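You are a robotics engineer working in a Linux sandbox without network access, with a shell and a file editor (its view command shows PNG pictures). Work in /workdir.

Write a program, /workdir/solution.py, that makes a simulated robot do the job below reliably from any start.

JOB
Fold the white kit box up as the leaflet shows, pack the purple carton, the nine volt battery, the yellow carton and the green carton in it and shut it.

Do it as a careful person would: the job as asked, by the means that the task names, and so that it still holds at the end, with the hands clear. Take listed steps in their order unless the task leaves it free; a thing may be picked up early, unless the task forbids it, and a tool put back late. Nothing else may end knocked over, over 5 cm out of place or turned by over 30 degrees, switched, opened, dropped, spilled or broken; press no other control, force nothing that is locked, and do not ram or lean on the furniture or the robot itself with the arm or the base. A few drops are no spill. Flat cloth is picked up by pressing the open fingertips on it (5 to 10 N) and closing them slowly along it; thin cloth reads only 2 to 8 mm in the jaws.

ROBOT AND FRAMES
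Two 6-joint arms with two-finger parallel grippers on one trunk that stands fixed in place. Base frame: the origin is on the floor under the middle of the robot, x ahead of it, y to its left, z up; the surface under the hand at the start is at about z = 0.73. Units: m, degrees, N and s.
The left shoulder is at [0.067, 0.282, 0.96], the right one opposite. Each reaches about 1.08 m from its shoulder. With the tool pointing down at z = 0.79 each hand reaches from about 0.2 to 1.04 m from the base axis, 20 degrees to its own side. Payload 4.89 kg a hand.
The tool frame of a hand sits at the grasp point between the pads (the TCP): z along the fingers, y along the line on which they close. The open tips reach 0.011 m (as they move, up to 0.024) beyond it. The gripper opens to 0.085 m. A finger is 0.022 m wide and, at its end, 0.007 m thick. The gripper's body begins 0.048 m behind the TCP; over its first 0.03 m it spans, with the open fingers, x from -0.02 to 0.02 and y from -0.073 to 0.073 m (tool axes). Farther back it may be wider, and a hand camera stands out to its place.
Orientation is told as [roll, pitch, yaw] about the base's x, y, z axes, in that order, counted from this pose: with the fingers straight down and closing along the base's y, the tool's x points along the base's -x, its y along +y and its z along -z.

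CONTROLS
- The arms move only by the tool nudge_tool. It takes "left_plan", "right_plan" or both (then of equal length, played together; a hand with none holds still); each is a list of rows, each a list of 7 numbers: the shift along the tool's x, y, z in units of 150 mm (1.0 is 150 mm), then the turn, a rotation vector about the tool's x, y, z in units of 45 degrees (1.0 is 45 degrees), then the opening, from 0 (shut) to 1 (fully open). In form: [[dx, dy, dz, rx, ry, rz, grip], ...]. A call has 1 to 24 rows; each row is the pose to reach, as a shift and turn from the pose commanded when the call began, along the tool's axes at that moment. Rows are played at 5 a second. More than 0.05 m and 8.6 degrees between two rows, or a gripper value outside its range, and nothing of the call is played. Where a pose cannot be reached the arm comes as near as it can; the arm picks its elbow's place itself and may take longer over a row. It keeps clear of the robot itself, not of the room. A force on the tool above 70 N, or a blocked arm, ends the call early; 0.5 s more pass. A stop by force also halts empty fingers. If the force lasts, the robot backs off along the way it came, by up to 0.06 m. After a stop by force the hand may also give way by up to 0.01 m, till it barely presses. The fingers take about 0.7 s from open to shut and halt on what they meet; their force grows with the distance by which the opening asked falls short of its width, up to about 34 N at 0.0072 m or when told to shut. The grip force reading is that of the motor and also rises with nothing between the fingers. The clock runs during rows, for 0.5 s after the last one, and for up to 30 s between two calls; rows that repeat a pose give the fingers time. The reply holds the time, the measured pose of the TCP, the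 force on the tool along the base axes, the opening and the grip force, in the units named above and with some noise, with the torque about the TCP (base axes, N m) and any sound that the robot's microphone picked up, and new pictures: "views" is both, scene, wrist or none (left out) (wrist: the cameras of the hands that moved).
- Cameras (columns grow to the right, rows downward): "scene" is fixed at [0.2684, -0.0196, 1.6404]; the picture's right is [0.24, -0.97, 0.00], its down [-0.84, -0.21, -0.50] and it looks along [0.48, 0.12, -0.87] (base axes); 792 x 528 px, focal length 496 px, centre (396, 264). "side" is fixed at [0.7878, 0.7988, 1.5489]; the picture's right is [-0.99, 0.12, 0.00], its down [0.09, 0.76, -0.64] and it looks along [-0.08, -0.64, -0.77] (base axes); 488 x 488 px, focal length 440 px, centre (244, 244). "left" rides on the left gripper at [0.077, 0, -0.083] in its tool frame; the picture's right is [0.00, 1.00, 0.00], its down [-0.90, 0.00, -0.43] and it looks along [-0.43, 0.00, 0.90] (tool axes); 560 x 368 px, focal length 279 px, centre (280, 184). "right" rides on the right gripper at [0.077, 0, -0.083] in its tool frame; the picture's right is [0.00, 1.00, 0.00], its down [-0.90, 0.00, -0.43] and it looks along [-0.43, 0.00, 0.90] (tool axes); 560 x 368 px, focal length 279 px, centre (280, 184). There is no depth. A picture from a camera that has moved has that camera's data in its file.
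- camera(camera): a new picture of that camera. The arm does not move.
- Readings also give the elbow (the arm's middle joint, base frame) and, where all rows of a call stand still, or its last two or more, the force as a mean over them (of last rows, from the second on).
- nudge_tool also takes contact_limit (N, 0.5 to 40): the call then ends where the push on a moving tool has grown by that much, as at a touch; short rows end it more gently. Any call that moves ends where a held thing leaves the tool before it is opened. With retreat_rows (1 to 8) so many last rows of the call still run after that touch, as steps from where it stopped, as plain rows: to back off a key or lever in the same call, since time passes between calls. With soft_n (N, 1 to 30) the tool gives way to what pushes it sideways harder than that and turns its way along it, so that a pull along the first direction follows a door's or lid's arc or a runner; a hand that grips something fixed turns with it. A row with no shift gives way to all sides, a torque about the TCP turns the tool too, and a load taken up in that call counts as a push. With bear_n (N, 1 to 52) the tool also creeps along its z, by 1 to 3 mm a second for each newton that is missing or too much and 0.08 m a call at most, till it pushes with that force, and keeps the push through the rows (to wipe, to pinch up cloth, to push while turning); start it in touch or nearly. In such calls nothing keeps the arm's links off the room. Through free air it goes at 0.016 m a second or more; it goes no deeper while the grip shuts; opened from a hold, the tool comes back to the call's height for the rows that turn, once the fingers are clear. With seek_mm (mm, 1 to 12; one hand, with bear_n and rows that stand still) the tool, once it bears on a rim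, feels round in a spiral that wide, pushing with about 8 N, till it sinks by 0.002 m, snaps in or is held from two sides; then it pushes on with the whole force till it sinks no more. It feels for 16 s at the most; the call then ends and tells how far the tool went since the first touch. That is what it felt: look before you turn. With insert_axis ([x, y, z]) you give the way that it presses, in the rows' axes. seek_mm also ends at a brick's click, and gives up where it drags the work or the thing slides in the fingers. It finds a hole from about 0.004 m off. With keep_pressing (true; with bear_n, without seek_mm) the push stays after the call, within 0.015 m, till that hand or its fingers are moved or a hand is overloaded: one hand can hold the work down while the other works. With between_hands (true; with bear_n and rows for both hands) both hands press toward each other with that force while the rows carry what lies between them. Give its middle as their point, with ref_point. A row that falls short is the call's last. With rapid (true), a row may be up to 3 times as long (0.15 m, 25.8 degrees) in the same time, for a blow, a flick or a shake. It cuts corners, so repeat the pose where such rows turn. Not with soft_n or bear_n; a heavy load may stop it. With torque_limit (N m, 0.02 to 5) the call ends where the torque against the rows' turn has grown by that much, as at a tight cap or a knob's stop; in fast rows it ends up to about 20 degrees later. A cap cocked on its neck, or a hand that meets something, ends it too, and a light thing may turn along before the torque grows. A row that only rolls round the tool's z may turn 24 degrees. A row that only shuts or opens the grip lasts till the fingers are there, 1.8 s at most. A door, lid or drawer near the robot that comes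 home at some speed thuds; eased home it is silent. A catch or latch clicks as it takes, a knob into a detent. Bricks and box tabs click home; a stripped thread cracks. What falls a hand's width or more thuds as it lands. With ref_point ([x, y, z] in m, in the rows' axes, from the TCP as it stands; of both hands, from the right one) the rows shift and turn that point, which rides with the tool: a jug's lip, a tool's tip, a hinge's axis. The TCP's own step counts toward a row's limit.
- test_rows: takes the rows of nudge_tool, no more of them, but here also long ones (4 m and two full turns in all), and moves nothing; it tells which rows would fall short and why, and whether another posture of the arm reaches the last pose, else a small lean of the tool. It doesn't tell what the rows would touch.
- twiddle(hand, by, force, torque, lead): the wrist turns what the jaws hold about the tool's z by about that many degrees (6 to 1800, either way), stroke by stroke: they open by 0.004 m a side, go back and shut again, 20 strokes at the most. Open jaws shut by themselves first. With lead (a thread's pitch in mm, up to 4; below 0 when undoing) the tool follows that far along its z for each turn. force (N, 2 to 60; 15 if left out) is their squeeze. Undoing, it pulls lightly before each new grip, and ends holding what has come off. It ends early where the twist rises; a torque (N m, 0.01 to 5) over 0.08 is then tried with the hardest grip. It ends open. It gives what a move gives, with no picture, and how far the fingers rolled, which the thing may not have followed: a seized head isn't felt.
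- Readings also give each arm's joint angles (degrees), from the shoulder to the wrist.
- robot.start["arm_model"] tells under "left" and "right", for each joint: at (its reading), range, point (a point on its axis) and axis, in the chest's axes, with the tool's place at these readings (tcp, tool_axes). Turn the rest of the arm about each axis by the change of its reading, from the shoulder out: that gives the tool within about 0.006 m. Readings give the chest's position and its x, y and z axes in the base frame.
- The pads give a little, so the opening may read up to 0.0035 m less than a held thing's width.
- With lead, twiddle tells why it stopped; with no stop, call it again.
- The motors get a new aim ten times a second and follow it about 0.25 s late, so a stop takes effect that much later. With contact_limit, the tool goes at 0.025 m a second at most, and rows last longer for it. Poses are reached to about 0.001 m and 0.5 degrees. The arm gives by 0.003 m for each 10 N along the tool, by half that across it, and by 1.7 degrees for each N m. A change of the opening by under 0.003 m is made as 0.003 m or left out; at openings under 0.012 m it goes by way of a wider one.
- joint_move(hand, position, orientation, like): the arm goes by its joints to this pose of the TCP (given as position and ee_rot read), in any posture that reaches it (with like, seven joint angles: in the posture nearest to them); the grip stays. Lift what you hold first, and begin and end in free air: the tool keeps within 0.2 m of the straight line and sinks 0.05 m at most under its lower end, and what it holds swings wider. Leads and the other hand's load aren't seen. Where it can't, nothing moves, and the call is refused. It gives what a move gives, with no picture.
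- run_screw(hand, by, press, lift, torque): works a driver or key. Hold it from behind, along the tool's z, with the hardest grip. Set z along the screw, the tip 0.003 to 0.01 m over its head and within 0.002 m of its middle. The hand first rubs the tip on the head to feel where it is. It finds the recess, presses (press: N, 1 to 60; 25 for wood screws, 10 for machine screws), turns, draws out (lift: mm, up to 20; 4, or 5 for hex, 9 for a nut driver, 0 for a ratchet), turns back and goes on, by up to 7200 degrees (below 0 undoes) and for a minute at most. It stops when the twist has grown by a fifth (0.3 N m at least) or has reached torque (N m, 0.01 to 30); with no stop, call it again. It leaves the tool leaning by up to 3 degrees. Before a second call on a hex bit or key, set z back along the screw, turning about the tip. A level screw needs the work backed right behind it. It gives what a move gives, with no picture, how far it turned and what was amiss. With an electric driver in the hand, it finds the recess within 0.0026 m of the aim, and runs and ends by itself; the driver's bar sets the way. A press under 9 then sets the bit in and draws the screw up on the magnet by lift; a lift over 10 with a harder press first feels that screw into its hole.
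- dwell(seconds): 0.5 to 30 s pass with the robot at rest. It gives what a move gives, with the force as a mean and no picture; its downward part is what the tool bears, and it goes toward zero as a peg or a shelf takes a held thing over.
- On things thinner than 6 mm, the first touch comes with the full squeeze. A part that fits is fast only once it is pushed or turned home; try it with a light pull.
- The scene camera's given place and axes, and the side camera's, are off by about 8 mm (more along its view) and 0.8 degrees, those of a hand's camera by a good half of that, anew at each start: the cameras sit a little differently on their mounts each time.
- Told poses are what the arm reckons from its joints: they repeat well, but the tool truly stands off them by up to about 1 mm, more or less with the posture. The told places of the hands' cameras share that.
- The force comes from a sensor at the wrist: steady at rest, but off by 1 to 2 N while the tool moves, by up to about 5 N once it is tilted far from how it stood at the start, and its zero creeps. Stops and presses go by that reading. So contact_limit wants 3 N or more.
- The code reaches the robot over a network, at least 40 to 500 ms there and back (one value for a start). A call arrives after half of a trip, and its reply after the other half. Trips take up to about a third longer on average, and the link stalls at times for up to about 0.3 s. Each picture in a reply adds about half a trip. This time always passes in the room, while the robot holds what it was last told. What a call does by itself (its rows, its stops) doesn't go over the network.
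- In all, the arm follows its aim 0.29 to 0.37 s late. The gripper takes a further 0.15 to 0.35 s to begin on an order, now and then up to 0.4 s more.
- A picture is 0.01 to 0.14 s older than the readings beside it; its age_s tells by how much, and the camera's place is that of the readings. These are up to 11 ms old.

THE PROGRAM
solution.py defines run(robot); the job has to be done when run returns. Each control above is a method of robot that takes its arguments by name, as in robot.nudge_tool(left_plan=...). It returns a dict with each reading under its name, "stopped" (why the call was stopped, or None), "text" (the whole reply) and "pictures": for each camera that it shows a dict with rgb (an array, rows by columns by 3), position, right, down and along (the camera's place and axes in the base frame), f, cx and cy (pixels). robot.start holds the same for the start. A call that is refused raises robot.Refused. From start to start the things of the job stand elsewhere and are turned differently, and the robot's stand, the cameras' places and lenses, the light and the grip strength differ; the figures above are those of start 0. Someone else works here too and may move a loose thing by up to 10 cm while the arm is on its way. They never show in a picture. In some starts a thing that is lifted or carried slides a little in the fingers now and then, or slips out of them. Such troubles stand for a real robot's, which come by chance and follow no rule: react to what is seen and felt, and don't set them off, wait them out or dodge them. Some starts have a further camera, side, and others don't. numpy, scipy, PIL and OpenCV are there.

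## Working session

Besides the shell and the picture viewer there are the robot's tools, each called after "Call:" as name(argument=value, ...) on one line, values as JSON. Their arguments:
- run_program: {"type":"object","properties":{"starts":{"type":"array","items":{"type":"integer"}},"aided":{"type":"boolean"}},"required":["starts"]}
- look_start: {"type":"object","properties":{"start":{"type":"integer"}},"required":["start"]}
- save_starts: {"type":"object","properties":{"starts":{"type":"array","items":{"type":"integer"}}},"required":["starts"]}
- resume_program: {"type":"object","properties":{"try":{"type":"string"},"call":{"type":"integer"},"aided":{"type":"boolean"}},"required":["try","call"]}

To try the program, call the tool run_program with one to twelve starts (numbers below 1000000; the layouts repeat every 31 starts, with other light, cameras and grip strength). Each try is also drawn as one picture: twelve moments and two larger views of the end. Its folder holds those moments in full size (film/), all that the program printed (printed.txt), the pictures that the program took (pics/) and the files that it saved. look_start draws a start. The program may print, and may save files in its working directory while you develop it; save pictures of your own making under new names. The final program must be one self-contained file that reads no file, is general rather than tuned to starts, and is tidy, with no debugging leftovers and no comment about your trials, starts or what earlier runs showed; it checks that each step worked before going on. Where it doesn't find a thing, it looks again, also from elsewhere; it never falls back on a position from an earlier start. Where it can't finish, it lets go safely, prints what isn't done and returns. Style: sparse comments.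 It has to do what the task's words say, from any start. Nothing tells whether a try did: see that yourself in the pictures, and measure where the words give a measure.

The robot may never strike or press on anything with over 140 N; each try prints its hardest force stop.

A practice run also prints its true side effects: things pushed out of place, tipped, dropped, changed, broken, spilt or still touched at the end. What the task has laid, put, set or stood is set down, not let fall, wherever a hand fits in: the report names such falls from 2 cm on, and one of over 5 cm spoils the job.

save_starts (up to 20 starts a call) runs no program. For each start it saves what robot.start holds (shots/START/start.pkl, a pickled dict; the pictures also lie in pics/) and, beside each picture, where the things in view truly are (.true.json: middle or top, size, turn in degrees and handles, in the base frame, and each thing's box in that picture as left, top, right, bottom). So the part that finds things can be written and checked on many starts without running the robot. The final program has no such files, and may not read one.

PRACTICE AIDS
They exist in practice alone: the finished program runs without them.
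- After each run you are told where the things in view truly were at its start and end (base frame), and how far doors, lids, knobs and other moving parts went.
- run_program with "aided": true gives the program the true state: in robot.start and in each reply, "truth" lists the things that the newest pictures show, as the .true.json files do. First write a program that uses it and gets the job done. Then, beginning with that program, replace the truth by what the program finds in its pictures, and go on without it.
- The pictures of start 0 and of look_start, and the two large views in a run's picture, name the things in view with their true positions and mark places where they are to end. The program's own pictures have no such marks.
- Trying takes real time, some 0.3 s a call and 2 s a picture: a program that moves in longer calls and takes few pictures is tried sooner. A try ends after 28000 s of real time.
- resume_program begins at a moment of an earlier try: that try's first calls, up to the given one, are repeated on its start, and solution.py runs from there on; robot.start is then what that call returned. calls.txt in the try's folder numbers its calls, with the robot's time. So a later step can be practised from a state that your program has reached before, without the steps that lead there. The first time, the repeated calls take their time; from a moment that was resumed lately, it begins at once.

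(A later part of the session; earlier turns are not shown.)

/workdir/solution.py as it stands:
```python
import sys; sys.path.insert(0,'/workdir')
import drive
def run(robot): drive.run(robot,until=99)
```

```bash
cd /workdir
sed -n '/^\[12\]/,$p' runs/059_start456/log.txt | cut -c1-210 | head -30; grep home runs/059_start456/log.txt; for s in 64 325 357 389 421 488 520 552 585 617 649; do echo == $s $(grep -c 'bear 52' runs/059_start$s/log.txt) $(grep -E '^\[19\]' -B4 runs/059_start$s/log.txt | grep -c 'spot [pnyg]'); grep -E 'Trying|INSPECT|inspected|MISS|Draw|short' runs/059_start$s/log.txt | cut -c1-150 | uniq -c | head -8; done
```

```text
[12] fold the flap ok call 301 t744 F36 flap=50
  #306 loc3 ag0.88 err[-0.5  0.7] -0.1 off[0.7 1. ] -0.1 
  #311 loc1 ag0.60 err[2.3 1.2] -0.6 off[-1.1  0.5] -0.6 
  hook bw=42
Trying to fold the back: the left hand fell short of its aim.
    312 nudge t769.3 l[-129.9  116.8   -4.9] F[ 0.5 -0.1  1.7] w0 r[ 2.4 -4.  20.4] F[-3.8 -5.7 36.4] w68
    313 nudge t774.3 l[-94.   93.6  39.4] F[-8.7 15.6 -3.8] w0 r[ 4.5 -4.8 19.8] F[ 1.8 -8.1 33.4] w69
    314 dwell t785.0 l[-94.   93.4  39.5] F[-8.  14.  -3.5] w0 r[ 4.7 -5.  19.7] F[ 2.3 -8.6 32.9] w69
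    315 nudge t787.6 l[-149.3  117.6   12.6] F[1.  0.7 1.6] w0 r[ 4.8 -4.8 19.5] F[ 2.2 -9.4 34.4] w70
    316 nudge t789.9 l[-186.6  297.1  113.2] F[ 0.4 -0.1  0.2] w0 r[ 4.8 -4.7 19.4] F[ 2.8 -8.4 34.8] w70
    317 nudge t790.9 l[-187.   296.8  114.8] F[0.9 0.  1. ] w0 r[ 4.8 -4.7 19.4] F[ 2.5 -7.1 34.8] w70
    
Trying to fold the back: the left hand fell short of its aim.
    315 nudge t787.6 l[-149.3  117.6   12.6] F[1.  0.7 1.6] w0 r[ 4.8 -4.8 19.5] F[ 2.2 -9.4 34.4] w70
    316 nudge t789.9 l[-186.6  297.1  113.2] F[ 0.4 -0.1  0.2] w0 r[ 4.8 -4.7 19.4] F[ 2.8 -8.4 34.8] w70
    317 nudge t790.9 l[-187.   296.8  114.8] F[0.9 0.  1. ] w0 r[ 4.8 -4.7 19.4] F[ 2.5 -7.1 34.8] w70
    318 nudge t792.2 l[-186.3  297.   114.2] F[1.  0.1 1. ] w0 r[  1.3 -11.   43.5] F[ 1.3  0.4 -0.3] w60
    319 nudge t795.0 l[-186.4  297.   114.3] F[0.9 0.  1.1] w0 r[  4.3 -12.3 128.8] F[ 1.5 -0.2 -0.6] w60
    320 nudge t797.7 l[-187.7  296.4  115. ] F[0.8 0.6 1.6] w85 r[ -9.5 -46.4 142.2] F[ 1.4  0.1 -0.8] w65
    
Trying to fold the back: the left hand fell short of its aim.
    316 nudge t789.9 l[-186.6  297.1  113.2] F[ 0.4 -0.1  0.2] w0 r[ 4.8 -4.7 19.4] F[ 2.8 -8.4 34.8] w70
    317 nudge t790.9 l[-187.   296.8  114.8] F[0.9 0.  1. ] w0 r[ 4.8 -4.7 19.4] F[ 2.5 -7.1 34.8] w70
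    318 nudge t792.2 l[-186.3  297.   114.2] F[1.  0.1 1. ] w0 r[  1.3 -11.   43.5] F[ 1.3  0.4 -0.3] w60
    319 nudge t795.0 l[-186.4  297.   114.3] F[0.9 0.  1.1] w0 r[  4.3 -12.3 128.8] F[ 1.5 -0.2 -0.6] w60
    320 nudge t797.7 l[-187.7  296.4  115. ] F[0.8 0.6 1.6] w85 r[ -9.5 -46.4 142.2] F[ 1.4  0.1 -0.8] w65
    321 nudge t799.5 l[-187.5  296.5  118.1] F[0.2 0.1 1.2] w85 r[-21.9 -80.4 156. ] F[ 1.7  0.3 -0.4] w85
    
[13] fold the back FAILED call 321 t800 F37 316:left hand out of reach, approached as far as the arm can: row 7 (row 7: the arm would meet the robot's body; short by 0.004 m and 0.0 degrees) 317:left hand out o
  home [0.65, 0.008, 90.0] edge 0.589 end -0.292 lid [0.65, 0.008, 90.0] rlrlrrrlrll
== 64 0 4
== 325 0 4
== 357 0 4
== 389 0 4
== 421 0 4
== 488 0 4
== 520 0 4
== 552 0 4
== 585 0 4
== 617 0 4
== 649 0 4
```

```bash
cd /workdir && ls && wc -l motion.py sight.py job.py && cat job.py
```

```text
__pycache__
build.py
clear.py
dev.py
drive.py
dry.py
ed.py
fake.py
fold.py
job.py
kin.py
lib0.py
mont.py
motion.py
pics
res.py
runs
shots
sight.py
solution.py
start0
t_item.py
t_loc.py
t_pull.py
t_shut.py
t_sight.py
t_table.py
topv.py
vw.py
  174 motion.py
  415 sight.py
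  838 job.py
 1427 total
from sight import *

OVERHANG = 0.061  # from the table's edge to the middle of the box while it is folded
WORK = np.array([(-0.14, -0.19), (-0.02, -0.26), (0.02, -0.26), (0.04, -0.19), (0.135, -0.14), (0.17, -0.03),
                 (0.185, 0.2), (0.07, 0.33), (0, 0.355), (-0.14, 0.33)])
SWEPT = mirrored([(0.09, -0.19), (0.125, -0.17), (0.14, -0.12), (0.145, 0.16), (0.125, 0.265), (0.07, 0.325)])
SURVEY = [(0.62, 0.24, 1.03, 5), (0.86, 0.30, 1.02, -5), (0.72, 0.42, 1.0, 0)]
FURTHER = [(0.68, 0.16, 1.03, 0), (0.86, 0.44, 1.0, -10), (0.55, 0.38, 1.0, 0), (0.84, 0.19, 1.02, -12)]

# For each fold: which hand works, where and how it leans; then where the other holds, its camera side, lean and opening.
Stage = namedtuple("Stage", "worker point lean spot camera_side tilt opening")
STAGES = {
    "far side": Stage("front", (0.153, -0.03), (0, 0), (-0.042, -0.03), (-1, 0), (-25, 0), 0.07),
    "near side": Stage("back", (-0.135, 0), (-40, 0), (0.03, 0), (-1, 0), (20, 0), OPEN),
    "front ears": Stage("front", (0.135, -0.1), (0, 0), (0, 0.15), (0, 1), (0, 0), 0.07),
    "back ears": Stage("back", (0.135, 0.1), (0, 0), (0, -0.15), (0, -1), (0, 0), 0.07),
    "inner crease": Stage("front", (-0.085, -0.17), (-50, 0), (0, -0.1228), (0, 1), (0, -2), 0.04),
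    "front wall": Stage("front", (-0.085, -0.117), (-50, 0), (0, 0.022), (0, 1), (0, 27), 0.06),
    "inner wall": Stage("front", (-0.035, -0.08), (-22, 0), (0, 0.022), (0, 1), (0, 27), 0.06),
    "far wing": Stage("back", (0.14, 0.22), (0, 0), (-0.042, 0.22), (-1, 0), (-25, 0), 0.07),
    "near wing": Stage("front", (-0.122, 0.22), (-40, 0), (0.03, 0.22), (-1, 0), (20, 0), 0.07),
    "flap": Stage("back", (0, 0.34), (0, 0), (0, 0.18), (0, -1), (0, -20), 0.07),
    "back": Stage("back", (-0.085, 0.118), (-50, 0), (0, 0), (0, -1), (0, -15), 0.06),
}
TRAY_STAGES, LID_STAGES = list(STAGES)[:7], list(STAGES)[7:]
SLOTS = [(-0.036, 0.026), (-0.036, -0.034), (0.036, -0.03), (0.036, 0.028)]
GRIP_HEIGHT = 0.0065
Stance = namedtuple("Stance", "hand tip rot width margin")
Hold = namedtuple("Hold", "hand width pose")  # the pose is in the tool's axes, from the fingertips


def workers(box, name):
    """The hands that might work in this fold, with the reach that they leave to spare; the usual one first."""
    stage = STAGES[name]
    work = box.at(*stage.point), box.tool(lean=stage.lean)
    hold = box.at(*stage.spot), box.tool(stage.camera_side, stage.tilt)
    wrists = [tip - 0.266 * rot[:, 2] for tip, rot in (work, hold)]

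    def spare(worker):
        uncrossed = SIDE[worker] * (wrists[0] - wrists[1])[1] + 0.06
        return min(reach_margin(worker, *work), reach_margin(OTHER[worker], *hold), uncrossed, 0.015)

    usual = getattr(box, stage.worker)
    return sorted(((spare(hand), hand) for hand in (usual, OTHER[usual])), key=lambda pair: -pair[0])


def strain(box, names):
    return 0.015 - min(workers(box, name)[0][0] for name in names)


def waiting(box, hand):
    """Where a hand waits, at its end of the box and with its camera on it."""
    end, y = (-1, -0.21) if hand == box.front else (1, 0.38)
    side = unit([-0.4, end])
    rot = box.tool(side, 26 * side)
    return within_reach(hand, box.at(-0.07, y, 0.2), rot), rot, OPEN


def footprint(corners):
    return cv2.convexHull(np.float32(corners[:, :2]))


class Bench:
    """Keeps track of the box and the things on the table, and moves them."""

    def __init__(self, robot):
        self.robot, self.arms = robot, Arms(robot)
        self.lenses = {hand: Lens() for hand in HANDS}
        self.items, self.folded = make_items(), []
        self.table = self.box = self.home = self.lid_home = self.pack_home = self.carrier = None
        self.cast = {}

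    def view(self, hand):
        return View(self.robot.camera(camera=hand)["pictures"][hand], self.lenses[hand], self.arms.width(hand))

    def overlook(self, x, y, z, lean):
        a = self.arms
        a.play({h: a.route(h, np.array([x, y * SIDE[h], z]), tool(-X, lean * X), OPEN, 1.0) + [()] * 3 for h in HANDS},
               step=0.045)
        a.sync(*HANDS)
        return [self.view(hand) for hand in HANDS]

    def survey(self):
        """Finds the blank, calibrates the wrist cameras on it, and maps the table."""
        a = self.arms
        views = [view for pose in SURVEY for view in self.overlook(*pose)]
        box, match = spot_box(views, box_edges())
        for pose in FURTHER:
            if match < 0.4:
                views += self.overlook(*pose)
                box, match = spot_box(views, box_edges())
        if match < 0.4:
            raise Trouble("the flat box was not found")
        middle = np.minimum(box.at(0, 0.07), [0.8, np.inf, TABLE])
        for hand in HANDS:
            aside = a.aim[hand]
            for yaw, height in (75, 0.2), (0, 0.15), (-75, 0.2):
                ahead = heading(yaw * SIDE[hand])
                a.arrive(hand, (within_reach(hand, middle + 0.02 * ahead + height * Z, tool(-ahead)), tool(-ahead)), step=0.045)
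                views.append(self.view(hand))
            a.go(hand, (np.array([0.66, 0.42 * SIDE[hand], 1.0]), DOWN), step=0.045)
        balance(views, box)
        self.box, agreement = fit_box(views, box, box_edges(), list(self.lenses.values()))
        if agreement < 0.6:
            raise Trouble("the box's outline was not clear")
        self.table = Table(views, self.box)
        for item in self.items:
            if not self.spot(item, views, 0.65):
                self.search(item, 0.65)

    def floor(self, item):
        """The height of the level surface under the item."""
        inside = "inner wall" in self.folded and np.abs(self.box.local(item.foot)[:2]).max() < HALF_Y
        return TABLE + CARD * inside

    def spot(self, item, views, least, within=None, uprights=(2,)):
        """Takes the best sighting, if it is good enough: anywhere, or `within` a distance from where the item was."""
        floor = self.floor(item) if within else TABLE
        hits = [(match, pose) for view in views for upright in uprights
                for match, pose in item.sightings(view, not within, floor, upright)
                if match > least and self.table.inside(pose.centre) > 0
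                and (not within or np.linalg.norm(pose.centre - item.pose.centre) < within)]
        if hits:
            item.pose = max(hits, key=lambda hit: hit[0])[1]
        return bool(hits)

    def search(self, item, least, uprights=(2,)):
        if not any(self.spot(item, self.overlook(*pose), least, uprights=uprights) for pose in SURVEY + FURTHER):
            raise Trouble(f"the {item.name} was not found")

    def inspect(self, item):
        """Sees from three places how the item lies, after searching for it if it is not where it was."""
        a = self.arms
        for _ in range(3):
            hand, views = self.stance(item).hand, []
            self.rest(OTHER[hand])
            for offset in (0, 0, 0), (0.045, 0.035, 0), (0.045, -0.035, 0):
                tip = item.foot + offset
                tip[2] = max(self.headroom(tip, tip), TABLE + 0.13)
                a.arrive(hand, *self.way(hand, within_reach(hand, tip, DOWN), DOWN, OPEN))
                views.append(self.view(hand))
                self.spot(item, views[-1:], 0.45, 0.3, range(3))
            match, pose = item.lie(views, self.floor(item))
            if match > 0.78:
                item.pose = pose
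                return
            self.search(item, 0.55, range(3))
        raise Trouble(f"it is not clear how the {item.name} lies")

    def still_there(self, item, view):
        return (item.flat and self.spot(item, [view], 0.82, 0.16)
                or item.matches([(view, item.patches(view))], item.pose)[0][0] > 0.68)

    def refit(self, views):
        """The pose at which the box's edges best agree with these views, and how well they do."""
        edges = box_edges(self.folded)
        fits = [fit_box(views, self.box, edges, reaches=reaches) for reaches in ((4, 2), (12, 8, 4, 2))]
        if max(agreement for _, agreement in fits) < 0.75:
            fits.append(fit_box(views, spot_box(views, edges, self.box)[0], edges))
        return max(fits, key=lambda fit: fit[1])

    def look_in(self):
        """The front hand's view from over the tray, and from higher up once the lid has been lifted over it."""
        hand, home = self.home.front, self.home
        tip = home.at(0, -0.02, 0.26) if "lid" in self.folded else home.at(0, 0.02, 0.16)
        rot = home.tool((0, -1), (-2, 19))
        self.arms.arrive(hand, *self.way(hand, within_reach(hand, tip, rot), rot, OPEN), step=0.045)
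        return self.view(hand)

    def locate(self):
        self.rest(*HANDS)
        views = [self.view(hand) for hand in HANDS if "back" not in self.folded]
        if "inner wall" in self.folded:
            views.append(self.look_in())
        for pose in [None] + FURTHER:
            box, agreement = self.refit(self.overlook(*pose) if pose else views)
            if agreement > 0.55:
                self.moved_to(box)
                self.rest(*HANDS)
                return box
        raise Trouble("the box's edges were not found")

    def moved_to(self, box):
        for item in self.items:
            if self.floor(item) > TABLE:
                item.pose = Pose(box.place(self.box.local(item.pose.centre)), item.pose.axes @ self.box.axes.T @ box.axes)
        self.box = box

    def headroom(self, start, end):
        """A height at which the fingertips pass over the box between these points."""
        x, y, _ = self.box.local(np.linspace(start, end, 12)).T
        beside = np.abs(x) < 0.21
        if "lid" in self.folded and np.any(beside & (y > -0.15) & (y < 0.37)):
            return TABLE + 0.26
        if "back" in self.folded and np.any(beside & (y > 0.1) & (y < 0.37)):
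            return TABLE + 0.22
        return TABLE + (0.1 if self.folded and np.any(beside & (y > -0.22) & (y < 0.42)) else 0.05)

    def way(self, hand, tip, rot, width, extra=None):
        """A route clear of the box; a laden hand keeps as low as it can with `extra` room for its load."""
        start, turned, _ = self.arms.aim[hand]
        height = self.headroom(start, tip)
        height = max(height, TABLE + 0.1) if extra is None else height + extra
        close = np.linalg.norm((tip - start)[:2]) < 0.04 and np.abs(rot - turned).max() < 0.3
        return self.arms.route(hand, tip, rot, width, 0 if close else height)

    def rest(self, *hands):
        ways = {hand: self.way(hand, *waiting(self.home, hand)) + [()] * 3 for hand in hands
                if np.linalg.norm(self.arms.aim[hand][0] - waiting(self.home, hand)[0]) > 0.005}
        if ways:
            self.arms.play(ways, step=0.045)
            self.arms.sync(*ways)

    def let_go(self, hand):
        a = self.arms
        a.sync(hand)
        a.arrive(hand, (a.aim[hand][0] + 0.025 * Z,), (a.aim[hand][0] + 0.1 * Z,), check=False)

    def pull(self):
        """Slides the flat box to its place with a fingertip in a corner of its outline near each end."""
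        a, box, ways = self.arms, self.box, {}
        for hand, x, y, gap in (box.front, 0.0835, -0.147, (0.008, -0.005)), (box.back, 0.1005, 0.139, (0.0165, 0.007)):
            across = 1 if (self.home.at(0, y) - box.at(0, y)) @ (box.x + self.home.x) < 0.004 else -1

            def pose(frame, lean, out=0, height=0.0):
                rot, slope = frame.tool(lean=(-lean, 0)), np.radians(lean)
                corner = frame.at(across * (x + out * gap[0] + 0.002 * np.tan(slope)), y + out * gap[1], height)
                return corner - across * PAD * rot[:, 0], rot

            def fits(lean):
                tip, rot = pose(box, lean, 1)
                return reach_margin(hand, tip, rot) > 0.008 and lookup(self.table.leaflet, tip - 0.08 * rot[:, 2]) > 0.07

            lean = next(filter(fits, range(0, 36, 5)), 35) if across > 0 else 0
            a.arrive(hand, *a.route(hand, *pose(box, lean, 1, 0.02), 0.0, TABLE + 0.08))
            a.touch(hand, -0.025 * Z)
            height = a.aim[hand][0][2] - pose(box, lean)[0][2] + 0.0005
            ways[hand] = ([pose(box, lean, 1, height)] + [pose(frame, lean, 0, height) for frame in box.way_to(self.home)]
                          + [pose(self.home, lean, 1, height), pose(self.home, lean, 1, 0.06)])
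        a.play({hand: way[:-2] + [()] * 2 for hand, way in ways.items()}, step=0.008)
        self.box = self.home
        a.play({hand: way[-2:] for hand, way in ways.items()}, step=0.012)

    def tow(self):
        """Slides the box to its place by its far wall."""
        a, box = self.arms, self.box

        def poses(hand):
            side = (0, -1 if hand == box.front else 1)
            return [(frame.at(HALF_X, 0, 0.028), frame.tool(side)) for frame in box.way_to(self.home)]

        hand = max((box.front, box.back), key=lambda hand: min(0.01, *(reach_margin(hand, *pose) for pose in poses(hand))))
        a.arrive(hand, *self.way(hand, *poses(hand)[0], 0.04))
        a.grip(hand, 0.0)
        a.go(hand, *poses(hand), step=0.008, settle=2)
        self.moved_to(self.home)
        self.release(hand, 0.04)

    def square(self):
        """Sees where the box is and, if it is not in its place at the table's edge, brings it there."""
        for _ in range(6):
            box = self.locate()
            front, middle, lid = (self.home.local(box.at(0, y)) for y in (-0.17, 0, 0.22))
            if abs(middle[0]) < 0.005 and abs(lid[0]) < 0.007 and abs(front[0]) < 0.007 and abs(middle[1]) < 0.015:
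                return box
            if self.folded:
                self.tow()
            elif not self.clear_way():
                self.pull()
        raise Trouble("the box would not slide to its place")

    def taken(self, home, lid_home):
        """How far each cell is from where the box will slide and the hands will work."""
        zone = fill(home.place(WORK))
        for frame in self.box.way_to(home):
            zone |= fill(frame.place(SWEPT))
        for frame in home.way_to(lid_home):
            zone |= fill(frame.place(SWEPT))
        return distance_to(zone)

    def in_the_way(self, item, taken):
        return lookup(taken, item.corners()).min() < 0.012 or lookup(taken, item.foot) < 0.03

    def parking(self, hand, near, taken, others):
        """The nearest free spot on this hand's side, or None."""
        free = ((taken > 0.055) & (self.table.inside(GRID) > 0.045) & (self.table.leaflet > 0.085)
                & (distance_to(~self.table.bare) > 0.04) & (GRID[..., 1] * SIDE[hand] > 0.08)
                & (np.linalg.norm(GRID[..., :2] - [0.06, 0.42 * SIDE[hand]], axis=-1) < 0.895))
< truncated lines 324-588 >
... raise Trouble("the card's edge was not felt")

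    def prise(self, hand, hinge, push, length, rot):
        """Presses on a flat panel's edge, takes it up by friction and eases it back, so that it stays ajar."""
        a = self.arms

        def tip(out, z):
            return hinge * [1, 1, 0] - push * (out + PAD) + z * Z

        def arc(t):
            return tip(edge - length * (1 - np.cos(t)) - (edge - out) * np.cos(t), floor + length * np.sin(t) * 0.9)

        a.arrive(hand, *a.route(hand, tip(length + 0.007, TABLE + 0.02), rot, 0.0, TABLE + 0.09))
        free = a.force(hand)
        touched = a.touch(hand, -0.026 * Z)
        floor = a.aim[hand][0][2]
        if not touched or abs(floor - TABLE) > 0.0027:
            raise Trouble("no bare table beside the card")
        out, edge = self.preload(hand, lambda out: tip(out, floor - 0.0003), length - 0.001, push, free, 22)
        a.go(hand, *[(arc(t),) for t in np.radians([4, 8, 12, 16, 20, 24, 28, 32, 32, 32, 27, 22, 17, 17])], step=0.006)
        a.go(hand, (tip(edge + 0.003, a.aim[hand][0][2] - 0.002),), (tip(edge + 0.005, floor + 0.0008),), step=0.003)
        return floor, edge, free

    def overfold(self, hand, hinge, push, length, top, camera_side, leans):
        """Takes a raised panel on to `top` degrees, so that it springs back to about upright."""
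        a = self.arms

        def pose(angle):
            t, rot = np.radians(angle), tool(camera_side, -push * np.interp(angle, [90, 150], leans))
            back = (hinge + (length - 0.0115) * (Z * np.sin(t) - push * np.cos(t))
                    - CARD / 2 * (push * np.sin(t) + Z * np.cos(t)))
            return back - rot[:, 0] * np.sign(rot[:, 0] @ push) * PAD, rot

        a.go(hand, pose(90), settle=2, step=0.006)
        loaded = a.force(hand)
        a.go(hand, *map(pose, np.linspace(90, top, int((top - 90) / 6) + 2)), settle=3, step=0.006)
        if top > 120:
            self.robot.dwell(seconds=7)
        a.go(hand, *map(pose, np.linspace(top, 75, int((top - 75) / 9) + 2)), (hinge - push * 0.055 + Z * (length + 0.01),),
             settle=3)
        if (a.force(hand) - loaded) @ push < 1.2:
            raise Trouble("the panel did not come up")

    def fold_flat(self, hand, hinge, push, length, top, camera_side):
        a = self.arms
        floor, edge, free = self.prise(hand, hinge, push, length, tool(camera_side))

        def tip(out, z):
            return hinge * [1, 1, 0] - push * (out + PAD) + z * Z

        _, edge = self.preload(hand, lambda out: tip(out, floor + 0.0008), edge - 0.002, push, free, 10)
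        slip = length * np.cos(np.radians(15)) + 0.0005 - edge
        a.go(hand, *[(tip((length - 0.002) * np.cos(t) + 0.0015 * np.sin(t) - slip, floor + length * np.sin(t) - 0.009),)
                     for t in np.radians(np.arange(20, 75, 10))], step=0.005)
        self.overfold(hand, hinge + push * np.clip(slip, -0.003, 0.003), push, length, top, camera_side, (0, 10))

    def fold_overhanging(self, hand, hinge, push, length, top):
        a, way = self.arms, []
        for angle in range(0, 81, 10):
            t, rot = np.radians(angle), tool(-push, -push * (40 - angle * 0.22))
            corner = hinge + length * (Z * np.sin(t) - push * np.cos(t)) - CARD / 2 * (push * np.sin(t) + Z * np.cos(t))
            way.append((corner + 0.011 * rot[:, 2] + PAD * rot[:, 0], rot))
        under, rot = way[0][0] - 0.006 * Z, way[0][1]
        a.arrive(hand, *a.route(hand, under - 0.022 * push, rot, 0.0, TABLE + 0.035))
        a.go(hand, (under,), *way, step=0.006)
        self.overfold(hand, hinge, push, length, top, -push, (22, 20))

    def turn_ear(self, hand, across, along):
        a, box = self.arms, self.box
        inward, outward = -across * box.x, along * box.y
        pivot, top = box.at(across * HALF_X, along * EAR_Y, 0.016), 165 if along > 0 else 153

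        def tip(angle):
            t = np.radians(angle)
            gap = CARD / 2 + PAD * abs(np.cos(t)) + 0.007 * abs(np.sin(t))
            return pivot + 0.038 * (outward * np.cos(t) + inward * np.sin(t)) - gap * (inward * np.cos(t) - outward * np.sin(t))

        a.arrive(hand, *a.route(hand, tip(-62), box.tool(), 0.0, TABLE + 0.085))
        a.go(hand, *[(tip(t),) for t in np.linspace(-50, top, 18)], settle=2)
        if along > 0:
            self.robot.dwell(seconds=7)
        a.go(hand, *[(tip(t),) for t in np.linspace(top, 55, 7)], (tip(55) + 0.07 * Z,))

    def hook(self, hand, hinge, along, top):
        """Gets a finger under a panel where it overhangs the table and turns it up to `top` degrees."""
        a, box = self.arms, self.box
        rot = box.tool(lean=(-50, 0))

        def tip(angle):
            t = np.radians(angle)
            normal = Z * np.cos(t) - along * np.sin(t)
            edge = hinge + 0.035 * (along * np.cos(t) + Z * np.sin(t)) - CARD / 2 * normal
            push = unit(box.x * np.cos(t) + np.tan(np.radians(50)) * normal)
            return (edge - push * (PAD * abs(push @ rot[:, 0]) + 0.007 * abs(push @ rot[:, 1]))
                    + min(0.011 + angle / 5000, 0.016) * rot[:, 2])

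        under = tip(0) - 0.005 * Z
        a.arrive(hand, *a.route(hand, under - 0.026 * box.x, rot, 0.0, TABLE + 0.075))
        a.go(hand, (under,), *[(tip(t),) for t in np.linspace(0, top, 18)], settle=2)
        self.robot.dwell(seconds=10 if top > 90 else 2)
        a.go(hand, *[(tip(t),) for t in np.linspace(top - 3, 0.3 * top, 7)], (tip(0.3 * top) - 0.05 * box.x,))

    def roll_over(self, hand, x):
        """One finger backs the front wall while the other rolls the inner wall over it; then both pinch it shut."""
        a, box = self.arms, self.box

        def pose(out, height, lean, width):
            rot = box.tool(lean=(0.4 * lean - 22, -lean))
            return box.at(x, -HALF_Y - out, height) + rot[:, 1] * np.sign(rot[:, 1] @ box.y) * width / 2, rot, width

        a.arrive(hand, *a.route(hand, *pose(0.1, 0.025, 55, 0.04), TABLE + 0.07))
        for path in ([(0.055, 0.023, 55, 0.04), (0.04, 0.027, 55, 0.04), (0.02, 0.033, 55, 0.042), (0.001, 0.037, 55, 0.046)],
                     [(0.001, 0.035, 38, 0.048), (0.001, 0.031, 23, 0.047), (0.001, 0.027, 13, 0.039), (0.001, 0.024, 8, 0.029)],
                     [(0.001, 0.023, 4, 0.019), (0.001, 0.024, 2, 0.014)], [(-0.0032, 0.026, 0, 0.0)]):
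            a.go(hand, *[pose(*point) for point in path], step=0.005, turn=4, settle=3, check=False)

    def latch(self, hand):
        """The other hand presses on the pinched wall till its tabs are home; this one then feels if it stays upright."""
        a, box, other = self.arms, self.box, OTHER[hand]
        rot, top = box.tool((0, 1), (0, 20)), box.at(0.055, -0.0775, 0.061)
        self.let_go(other)
        a.arrive(other, (top + 0.03 * Z, rot, 0.0), (top,), step=0.015)
        clicks = a.clicks
        for force, slide in (40, 0.016), (52, 0.006):
            if a.clicks == clicks:
                self.bear(other, force)
                a.shift(hand, -slide * Z, step=0.004, settle=3, check=False)
        a.grip(hand, 0.03, check=False)
        self.bear(other, 25)
        a.sync(other)
        a.arrive(other, (top + 0.02 * Z,), (box.at(0, 0.1, 0.1),), step=0.02, check=False)
        a.arrive(hand, (a.aim[hand][0] + 0.11 * Z,), (box.at(0, -0.145, 0.12), box.tool()))
        a.arrive(hand, (None, None, 0.0), (box.at(0, -0.145, 0.042),))
        free = a.force(hand)
        a.go(hand, (box.at(0, -0.096, 0.042),), step=0.008, settle=3)
        leaning = (free - a.force(hand)) @ box.y > 1.0
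        a.go(hand, (box.at(0, -0.145, 0.042),))
        if leaning:
            raise Trouble("the inner wall did not latch")

    def stowed(self, item):
        """Whether it lies in the box where the lid, its wings and its flap will clear it."""
        x, y, z = self.box.local(item.corners()).T
        return np.abs(x).max() < 0.075 and y.min() > -0.062 and y.max() < 0.08 and z.max() < 0.042

    def slots(self, items):
        """Free places for these items, with room for the fingers and near the usual ones; None if there are none."""
        box, places = self.box, []
        taken = [footprint(box.local(other.corners())) for other in self.items if other not in items and self.stowed(other)]
        for item in items:
            length, width, _ = item.size
            usual = np.array(SLOTS[self.items.index(item)]) * [SIDE[box.back], 1]
            spots = usual + np.mgrid[-0.09:0.09:0.003, -0.09:0.09:0.003].reshape(2, -1).T
            spots = spots[(np.abs(spots[:, 0]) + length / 2 < 0.071) & (np.abs(spots[:, 1] - 0.002) + width / 2 < 0.052)]
            shapes = [CORNERS[:4, :2] * size for size in ((length + 0.005, width + 0.005), (0.026, width + 0.026))]
            spot = next((spot for spot in sorted(spots, key=lambda spot: np.linalg.norm(spot - usual))
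                         if not any(cv2.intersectConvexConvex(footprint(spot + shape), other)[0]
                                    for shape in shapes for other in taken)), None)
            if spot is None:
                return None
            places.append(box.at(*spot, CARD))
            taken.append(footprint(spot + CORNERS[:4, :2] * (length, width)))
        return places

    def pack(self, item):
        for _ in range(7):
            later = [other for other in self.items if other is not item and not self.stowed(other)]
            if self.stowed(item) and self.slots(later) is not None:
                return
            box = self.square()
            places = self.slots([item] + later) or self.slots([item])
            if not places:
                break
            hold = self.take(item)
            length, _, height = np.ptp(item.corners(Pose(np.zeros(3), hold.pose.axes)), axis=0)
            if height < 0.027 and hold.width < length and self.lower(item, hold, places[0], box.tool()):
                self.leave(item, hold)
            else:
                self.put_aside(item, hold)
        raise Trouble(f"the {item.name} would not go into its place")

    def check_contents(self):
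        for item in self.items:
            self.rest(self.home.back)
            if not self.still_there(item, self.look_in()):
                self.inspect(item)
            self.pack(item)

    def shut(self):
        """The back hand lays the lid over while the front hand stops the box and then tucks the flap in."""
        a, box = self.arms, self.square()
        front, back = box.front, box.back

        def tucking(y, z, lean=0):
            rot = box.tool((0, -1), (0, -lean))
            return box.at(0, y, z) + PAD * rot[:, 0], rot, 0.07

        def behind(angle, along, ahead=0.0, tilt=38):
            wall, lid = np.radians([min(angle, 90), angle])
            rot = box.tool((0, 1), (0, tilt))
            point = box.at(0, HALF_Y + WALL * np.cos(wall) + along * np.cos(lid) + CARD / 2 * np.sin(lid) - ahead,
                           CARD / 2 + WALL * np.sin(wall) + along * np.sin(lid) - CARD / 2 * np.cos(lid))
            return point + PAD * rot[:, 0], rot, 0.07

        def on_lid(slope, along=0.052):
            return behind(180 - slope, along, 0.001, np.clip(slope - 5, 20, 38))

        self.folded.append("lid")
        a.arrive(front, *a.route(front, *tucking(-0.097, 0.044, 35), TABLE + 0.1))
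        a.go(front, tucking(-0.0835, 0.044, 35), settle=2)
        tip, rot, width = behind(35, 0.018)
        a.arrive(back, (tip + 0.2 * box.y + 0.04 * Z, rot, width), (tip + 0.16 * box.y,), (tip + 0.02 * box.y,))
        a.go(back, *[behind(angle, 0.018) for angle in np.linspace(35, 90, 12)], step=0.006, settle=2)
        a.go(back, *[on_lid(slope, np.interp(slope, [21, 60], [0.052, 0.018])) for slope in np.linspace(85, 21, 14)],
             step=0.004, settle=2)
        a.arrive(front, tucking(-0.118, 0.044, 35), tucking(-0.118, 0.076), step=0.012)
        a.go(front, tucking(-0.1, 0.076), tucking(-0.087, 0.063), tucking(-0.078, 0.058), tucking(-0.0705, 0.0555),
             step=0.004, settle=2)
        a.go(back, *map(on_lid, (19, 16, 13, 11, 9, 7, 5, 3)), step=0.002, settle=2, check=False)
        a.go(front, tucking(-0.1, 0.06), step=0.005, settle=2)
        a.go(back, on_lid(3), on_lid(0), settle=2, check=False)
        a.arrive(front, tucking(-0.1, 0.09), tucking(-0.05, 0.078, 15))
        a.go(front, tucking(-0.05, 0.049, 15), step=0.002, settle=2, contact_limit=12)
        self.robot.dwell(seconds=5)
        a.arrive(back, (a.aim[back][0] + 0.1 * Z + 0.05 * box.y,), step=0.015, check=False)
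        a.go(front, (a.aim[front][0] + 0.006 * Z,), step=0.002)
        a.go(front, (a.aim[front][0] + 0.05 * Z - 0.08 * box.y,), step=0.01)
        self.rest(back)
        above = self.look_in()
        self.rest(front)
        if not is_shut([above, self.view(front)], box):
            raise Trouble("the lid did not stay down")

    def withdraw(self):
        """Sets down what is carried and draws both hands back the way their fingers point."""
        a = self.arms
        a.sync(*HANDS)
        if self.carrier:
            a.shift(self.carrier, (TABLE - a.aim[self.carrier][0][2]) * Z, step=0.005, contact_limit=4, check=False)
            self.release(self.carrier, min(OPEN, a.width(self.carrier) + 0.012))
        for hand in sorted(HANDS, key=lambda hand: a.force(hand)[2]):
            tip, rot, _ = a.aim[hand]
            if tip[2] < TABLE + 0.1:
                a.arrive(hand, (tip - 0.03 * rot[:, 2],), (tip - 0.03 * rot[:, 2] + 0.08 * Z,), step=0.015, check=False)

    def stand_for_lid(self):
        self.home = self.lid_home

    def stand_for_packing(self):
        self.home = self.lid_home = self.pack_home

    def steps(self):
        yield "find the box and the things to pack", self.survey
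        yield "choose where to fold", self.choose_home
        for name in STAGES:
            if name == LID_STAGES[0]:
                yield "bring the lid within reach", self.stand_for_lid
            yield f"fold the {name}", lambda name=name: self.fold(name)
        yield "slide the box wholly onto the table", self.stand_for_packing
        for item in self.items:
            yield f"pack the {item.name}", lambda item=item: self.pack(item)
        yield "check that all is inside", self.check_contents
        yield "shut the box", self.shut

    def attempt(self, name, step):
        for _ in range(3):
            try:
                step()
                return True
            except Trouble as trouble:
                print(f"Trying to {name}: {trouble}.")
            try:
                self.withdraw()
            except Trouble as trouble:
                print(f"Drawing back: {trouble}.")
        return False


def run(robot):
    job = Job(robot)
    steps = list(job.steps())
    for done, step in enumerate(steps):
        if not job.attempt(*step):
            print("Not done: " + "; ".join(name for name, _ in steps[done:]) + ".")
            return
    print("The box is folded, packed and shut.")
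```

```bash
cd /workdir && cat motion.py && cat res.py build.py
```

```text
import re

import numpy as np
from scipy.spatial.transform import Rotation

X, Y, Z = np.eye(3)
DOWN = np.diag([-1.0, 1.0, -1.0])
HANDS = ("left", "right")
SIDE = {"left": 1.0, "right": -1.0}
OTHER = {"left": "right", "right": "left"}
OPEN = 0.085
PAD = 0.011  # half a finger's width


class Trouble(Exception):
    pass


def unit(v):
    v = np.asarray(v, float)
    return v / np.linalg.norm(v)


def heading(degrees):
    a = np.radians(degrees)
    return np.array([np.cos(a), np.sin(a), 0.0])


def bearing(v):
    return np.degrees(np.arctan2(v[1], v[0]))


def wrap(degrees, period=360.0):
    return (degrees + period / 2) % period - period / 2


def tool(camera_side=-X, lean=(0.0, 0.0, 0.0)):
    """Fingers down, the wrist tipped toward `lean` by its length in degrees."""
    x = unit(camera_side)
    upright = np.column_stack([x, np.cross(-Z, x), -Z])
    return Rotation.from_rotvec(np.radians(np.cross(Z, lean))).as_matrix() @ upright


def tip_reach(width):
    """How far the fingertips stand beyond the TCP at this opening."""
    return 0.011 + 0.914 * (np.sqrt(0.0571 ** 2 - (width / 2 - 0.0049) ** 2) - 0.043)


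def reach_margin(hand, tip, rot):
    """By how much the arm could stretch further than this pose needs."""
    side, z = SIDE[hand], rot[:, 2]
    wrist = tip - 0.266 * z - [0.06, 0.42 * side, 0.96]
    radial = np.sqrt(max(wrist[0] ** 2 + wrist[1] ** 2 - 0.134 ** 2, 1e-6))
    ahead = heading(bearing(wrist) + side * np.degrees(np.arctan2(0.134, radial)))
    joint = wrist - 0.0997 * unit(np.cross(z, np.cross(Z, ahead)))
    return 0.8165 - np.hypot(joint @ ahead, joint[2])


def within_reach(hand, tip, rot):
    while reach_margin(hand, tip, rot) < 0.01:
        tip = tip + 0.005 * unit([0.06, 0.42 * SIDE[hand], tip[2]] - tip)
    return tip


class Arms:
    """Moves the hands through waypoints (fingertip, orientation, opening) given in the base frame."""

    def __init__(self, robot):
        self.robot, self.reply, self.clicks = robot, robot.start, 0
        self.aim = {h: [None, None, float(np.clip(self.width(h), 0, OPEN))] for h in HANDS}
        self.sync(*HANDS)

    def rot(self, hand):
        return Rotation.from_euler("xyz", self.reply[hand + "_ee_rot"], degrees=True).as_matrix() @ DOWN

    def tcp(self, hand):
        return np.array(self.reply[hand + "_position"])

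    def tip(self, hand):
        return self.tcp(hand) + tip_reach(self.aim[hand][2]) * self.rot(hand)[:, 2]

    def width(self, hand):
        return self.reply[hand + "_width"]

    def force(self, hand):
        return np.array(self.reply.get(hand + "_mean force", self.reply[hand + "_wrist_force"]))

    def sync(self, *hands):
        for hand in hands:
            self.aim[hand][:2] = self.tip(hand), self.rot(hand)

    def _rows(self, ways, step, turn):
        rows, now = {h: [] for h in ways}, {h: self.aim[h] for h in ways}
        for i in range(max(map(len, ways.values()))):
            goal, spin, count = {}, {}, 1
            for h, way in ways.items():
                point = tuple(way[i]) if i < len(way) else ()
                goal[h] = [old if new is None else new for old, new in zip(now[h], point + (None,) * 3)]
                spin[h] = Rotation.from_matrix(now[h][1].T @ goal[h][1]).as_rotvec()
                count = max(count, np.linalg.norm(goal[h][0] - now[h][0]) / step,
                            np.degrees(np.linalg.norm(spin[h])) / turn)
            count = int(np.ceil(count - 1e-6))
            for h in ways:
                (p0, r0, w0), (p1, _, w1) = now[h], goal[h]
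                rows[h] += [[p0 + (p1 - p0) * f, r0 @ Rotation.from_rotvec(spin[h] * f).as_matrix(), w0 + (w1 - w0) * f]
                            for f in np.arange(1, count + 1) / count]
            now = goal
        return rows

    def _plan(self, hand, rows):
        p0, r0, w0 = self.aim[hand]
        start = p0 - tip_reach(w0) * r0[:, 2]
        return [[*map(float, r0.T @ (p - tip_reach(w) * r[:, 2] - start) / 0.15),
                 *map(float, np.degrees(Rotation.from_matrix(r0.T @ r).as_rotvec()) / 45),
                 float(np.clip(w / OPEN, 0, 1))] for p, r, w in rows]

    def play(self, ways, step=0.035, turn=8.0, check=True, laden=False, **options):
        """True if all rows were played; False after a touch or, when laden, a slip."""
        rows = self._rows(ways, step, turn)
        for first in range(0, max(map(len, rows.values())), 24):
            part = {h: r[first:first + 24] for h, r in rows.items()}
            try:
                self.reply = self.robot.nudge_tool(**{h + "_plan": self._plan(h, r) for h, r in part.items()}, **options)
            except self.robot.Refused as refusal:
                raise Trouble(f"a move was refused: {refusal}")
            self.clicks += self.reply["text"].count("click")
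            for h in part:
                self.aim[h] = list(part[h][-1])
            if self.reply["stopped"]:
                self.sync(*HANDS)
                slipped, row = "left the tool" in self.reply["text"], re.search(r"in row (\d+)", self.reply["text"])
                if slipped and row and not laden:
                    rest = {h: r[min(first + int(row[1]), len(r)) - 1:] for h, r in rows.items()}
                    return self.play(rest, step, turn, check, **options)
                if slipped or "contact_limit" in options:
                    return False
                raise Trouble(f"a move was stopped: {self.reply['stopped']}")
            for h in part if check and "bear_n" not in options else ():
                if np.linalg.norm(self.tip(h) - self.aim[h][0]) > 0.012 + 0.0004 * np.linalg.norm(self.force(h)):
                    self.sync(*part)
                    raise Trouble(f"the {h} hand fell short of its aim")
        return True

    def can_play(self, ways):
        return "short" not in self.robot.test_rows(**{h + "_plan": self._plan(h, way) for h, way in ways.items()})["text"]

    def arrive(self, hand, *way, **options):
        """Ends at rest in free air, where the reading is the pose commanded."""
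        played = self.go(hand, *way, settle=3, **options)
        self.sync(hand)
        return played

    def go(self, hand, *way, settle=0, **options):
        return self.play({hand: list(way) + [()] * settle}, **options)

    def shift(self, hand, by, **options):
        return self.go(hand, (self.aim[hand][0] + by,), **options)

    def grip(self, hand, width, **options):
        """Sets the opening with the wrist at rest."""
        tip, rot, before = self.aim[hand]
        return self.go(hand, (tip + (tip_reach(width) - tip_reach(before)) * rot[:, 2], rot, width), settle=2, **options)

    def touch(self, hand, by, limit=3):
        return not self.shift(hand, by, step=0.002, contact_limit=limit)

    def route(self, hand, tip, rot, width, height):
        """Up, across with the yaw passing through zero, and down."""
        p0, r0, _ = self.aim[hand]
        high0, high1 = (within_reach(hand, np.append(p[:2], max(p[2], height)), r) for p, r in ((p0, r0), (tip, rot)))
        way = [(high0,)] if height > p0[2] + 0.001 else []
        if abs(bearing(-r0[:, 0]) - bearing(-rot[:, 0])) > 150:
            way.append(((high0 + high1) / 2, DOWN))
        return way + [(high1, rot, width), (tip,)]
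import sys,re
run,k=sys.argv[1],int(sys.argv[2]); until=sys.argv[3] if len(sys.argv)>3 else '99'
open('solution.py','w').write(f"import sys; sys.path.insert(0,'/workdir')\nimport drive\ndef run(robot): drive.run(robot,'/workdir/runs/{run}/state{k}.pkl',until={until})\n" if k else f"import sys; sys.path.insert(0,'/workdir')\nimport drive\ndef run(robot): drive.run(robot,until={until})\n")
if k: print([l[:70] for l in open(f'runs/{run}/log.txt') if l.startswith(f'[{k-1}]')])
import re
head='''"""Folds a kit box from its flat blank, packs four things in it and shuts it.

Only the wrist cameras are used. The blank is slid to the table's edge, so that a finger gets under its near side;
one hand holds it down while the other overfolds each panel far enough for it to spring back to about upright.
"""
import re
from collections import namedtuple
from itertools import combinations, product

import cv2
import numpy as np
from scipy.optimize import least_squares, minimize
from scipy.spatial.transform import Rotation
'''
body=[re.sub(r'(?m)^(import|from) .*\n','',open(f).read()).strip('\n') for f in ('motion.py','sight.py','job.py')]
open('solution.py','w').write(head+'\n'+'\n\n\n'.join(body)+'\n')
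```

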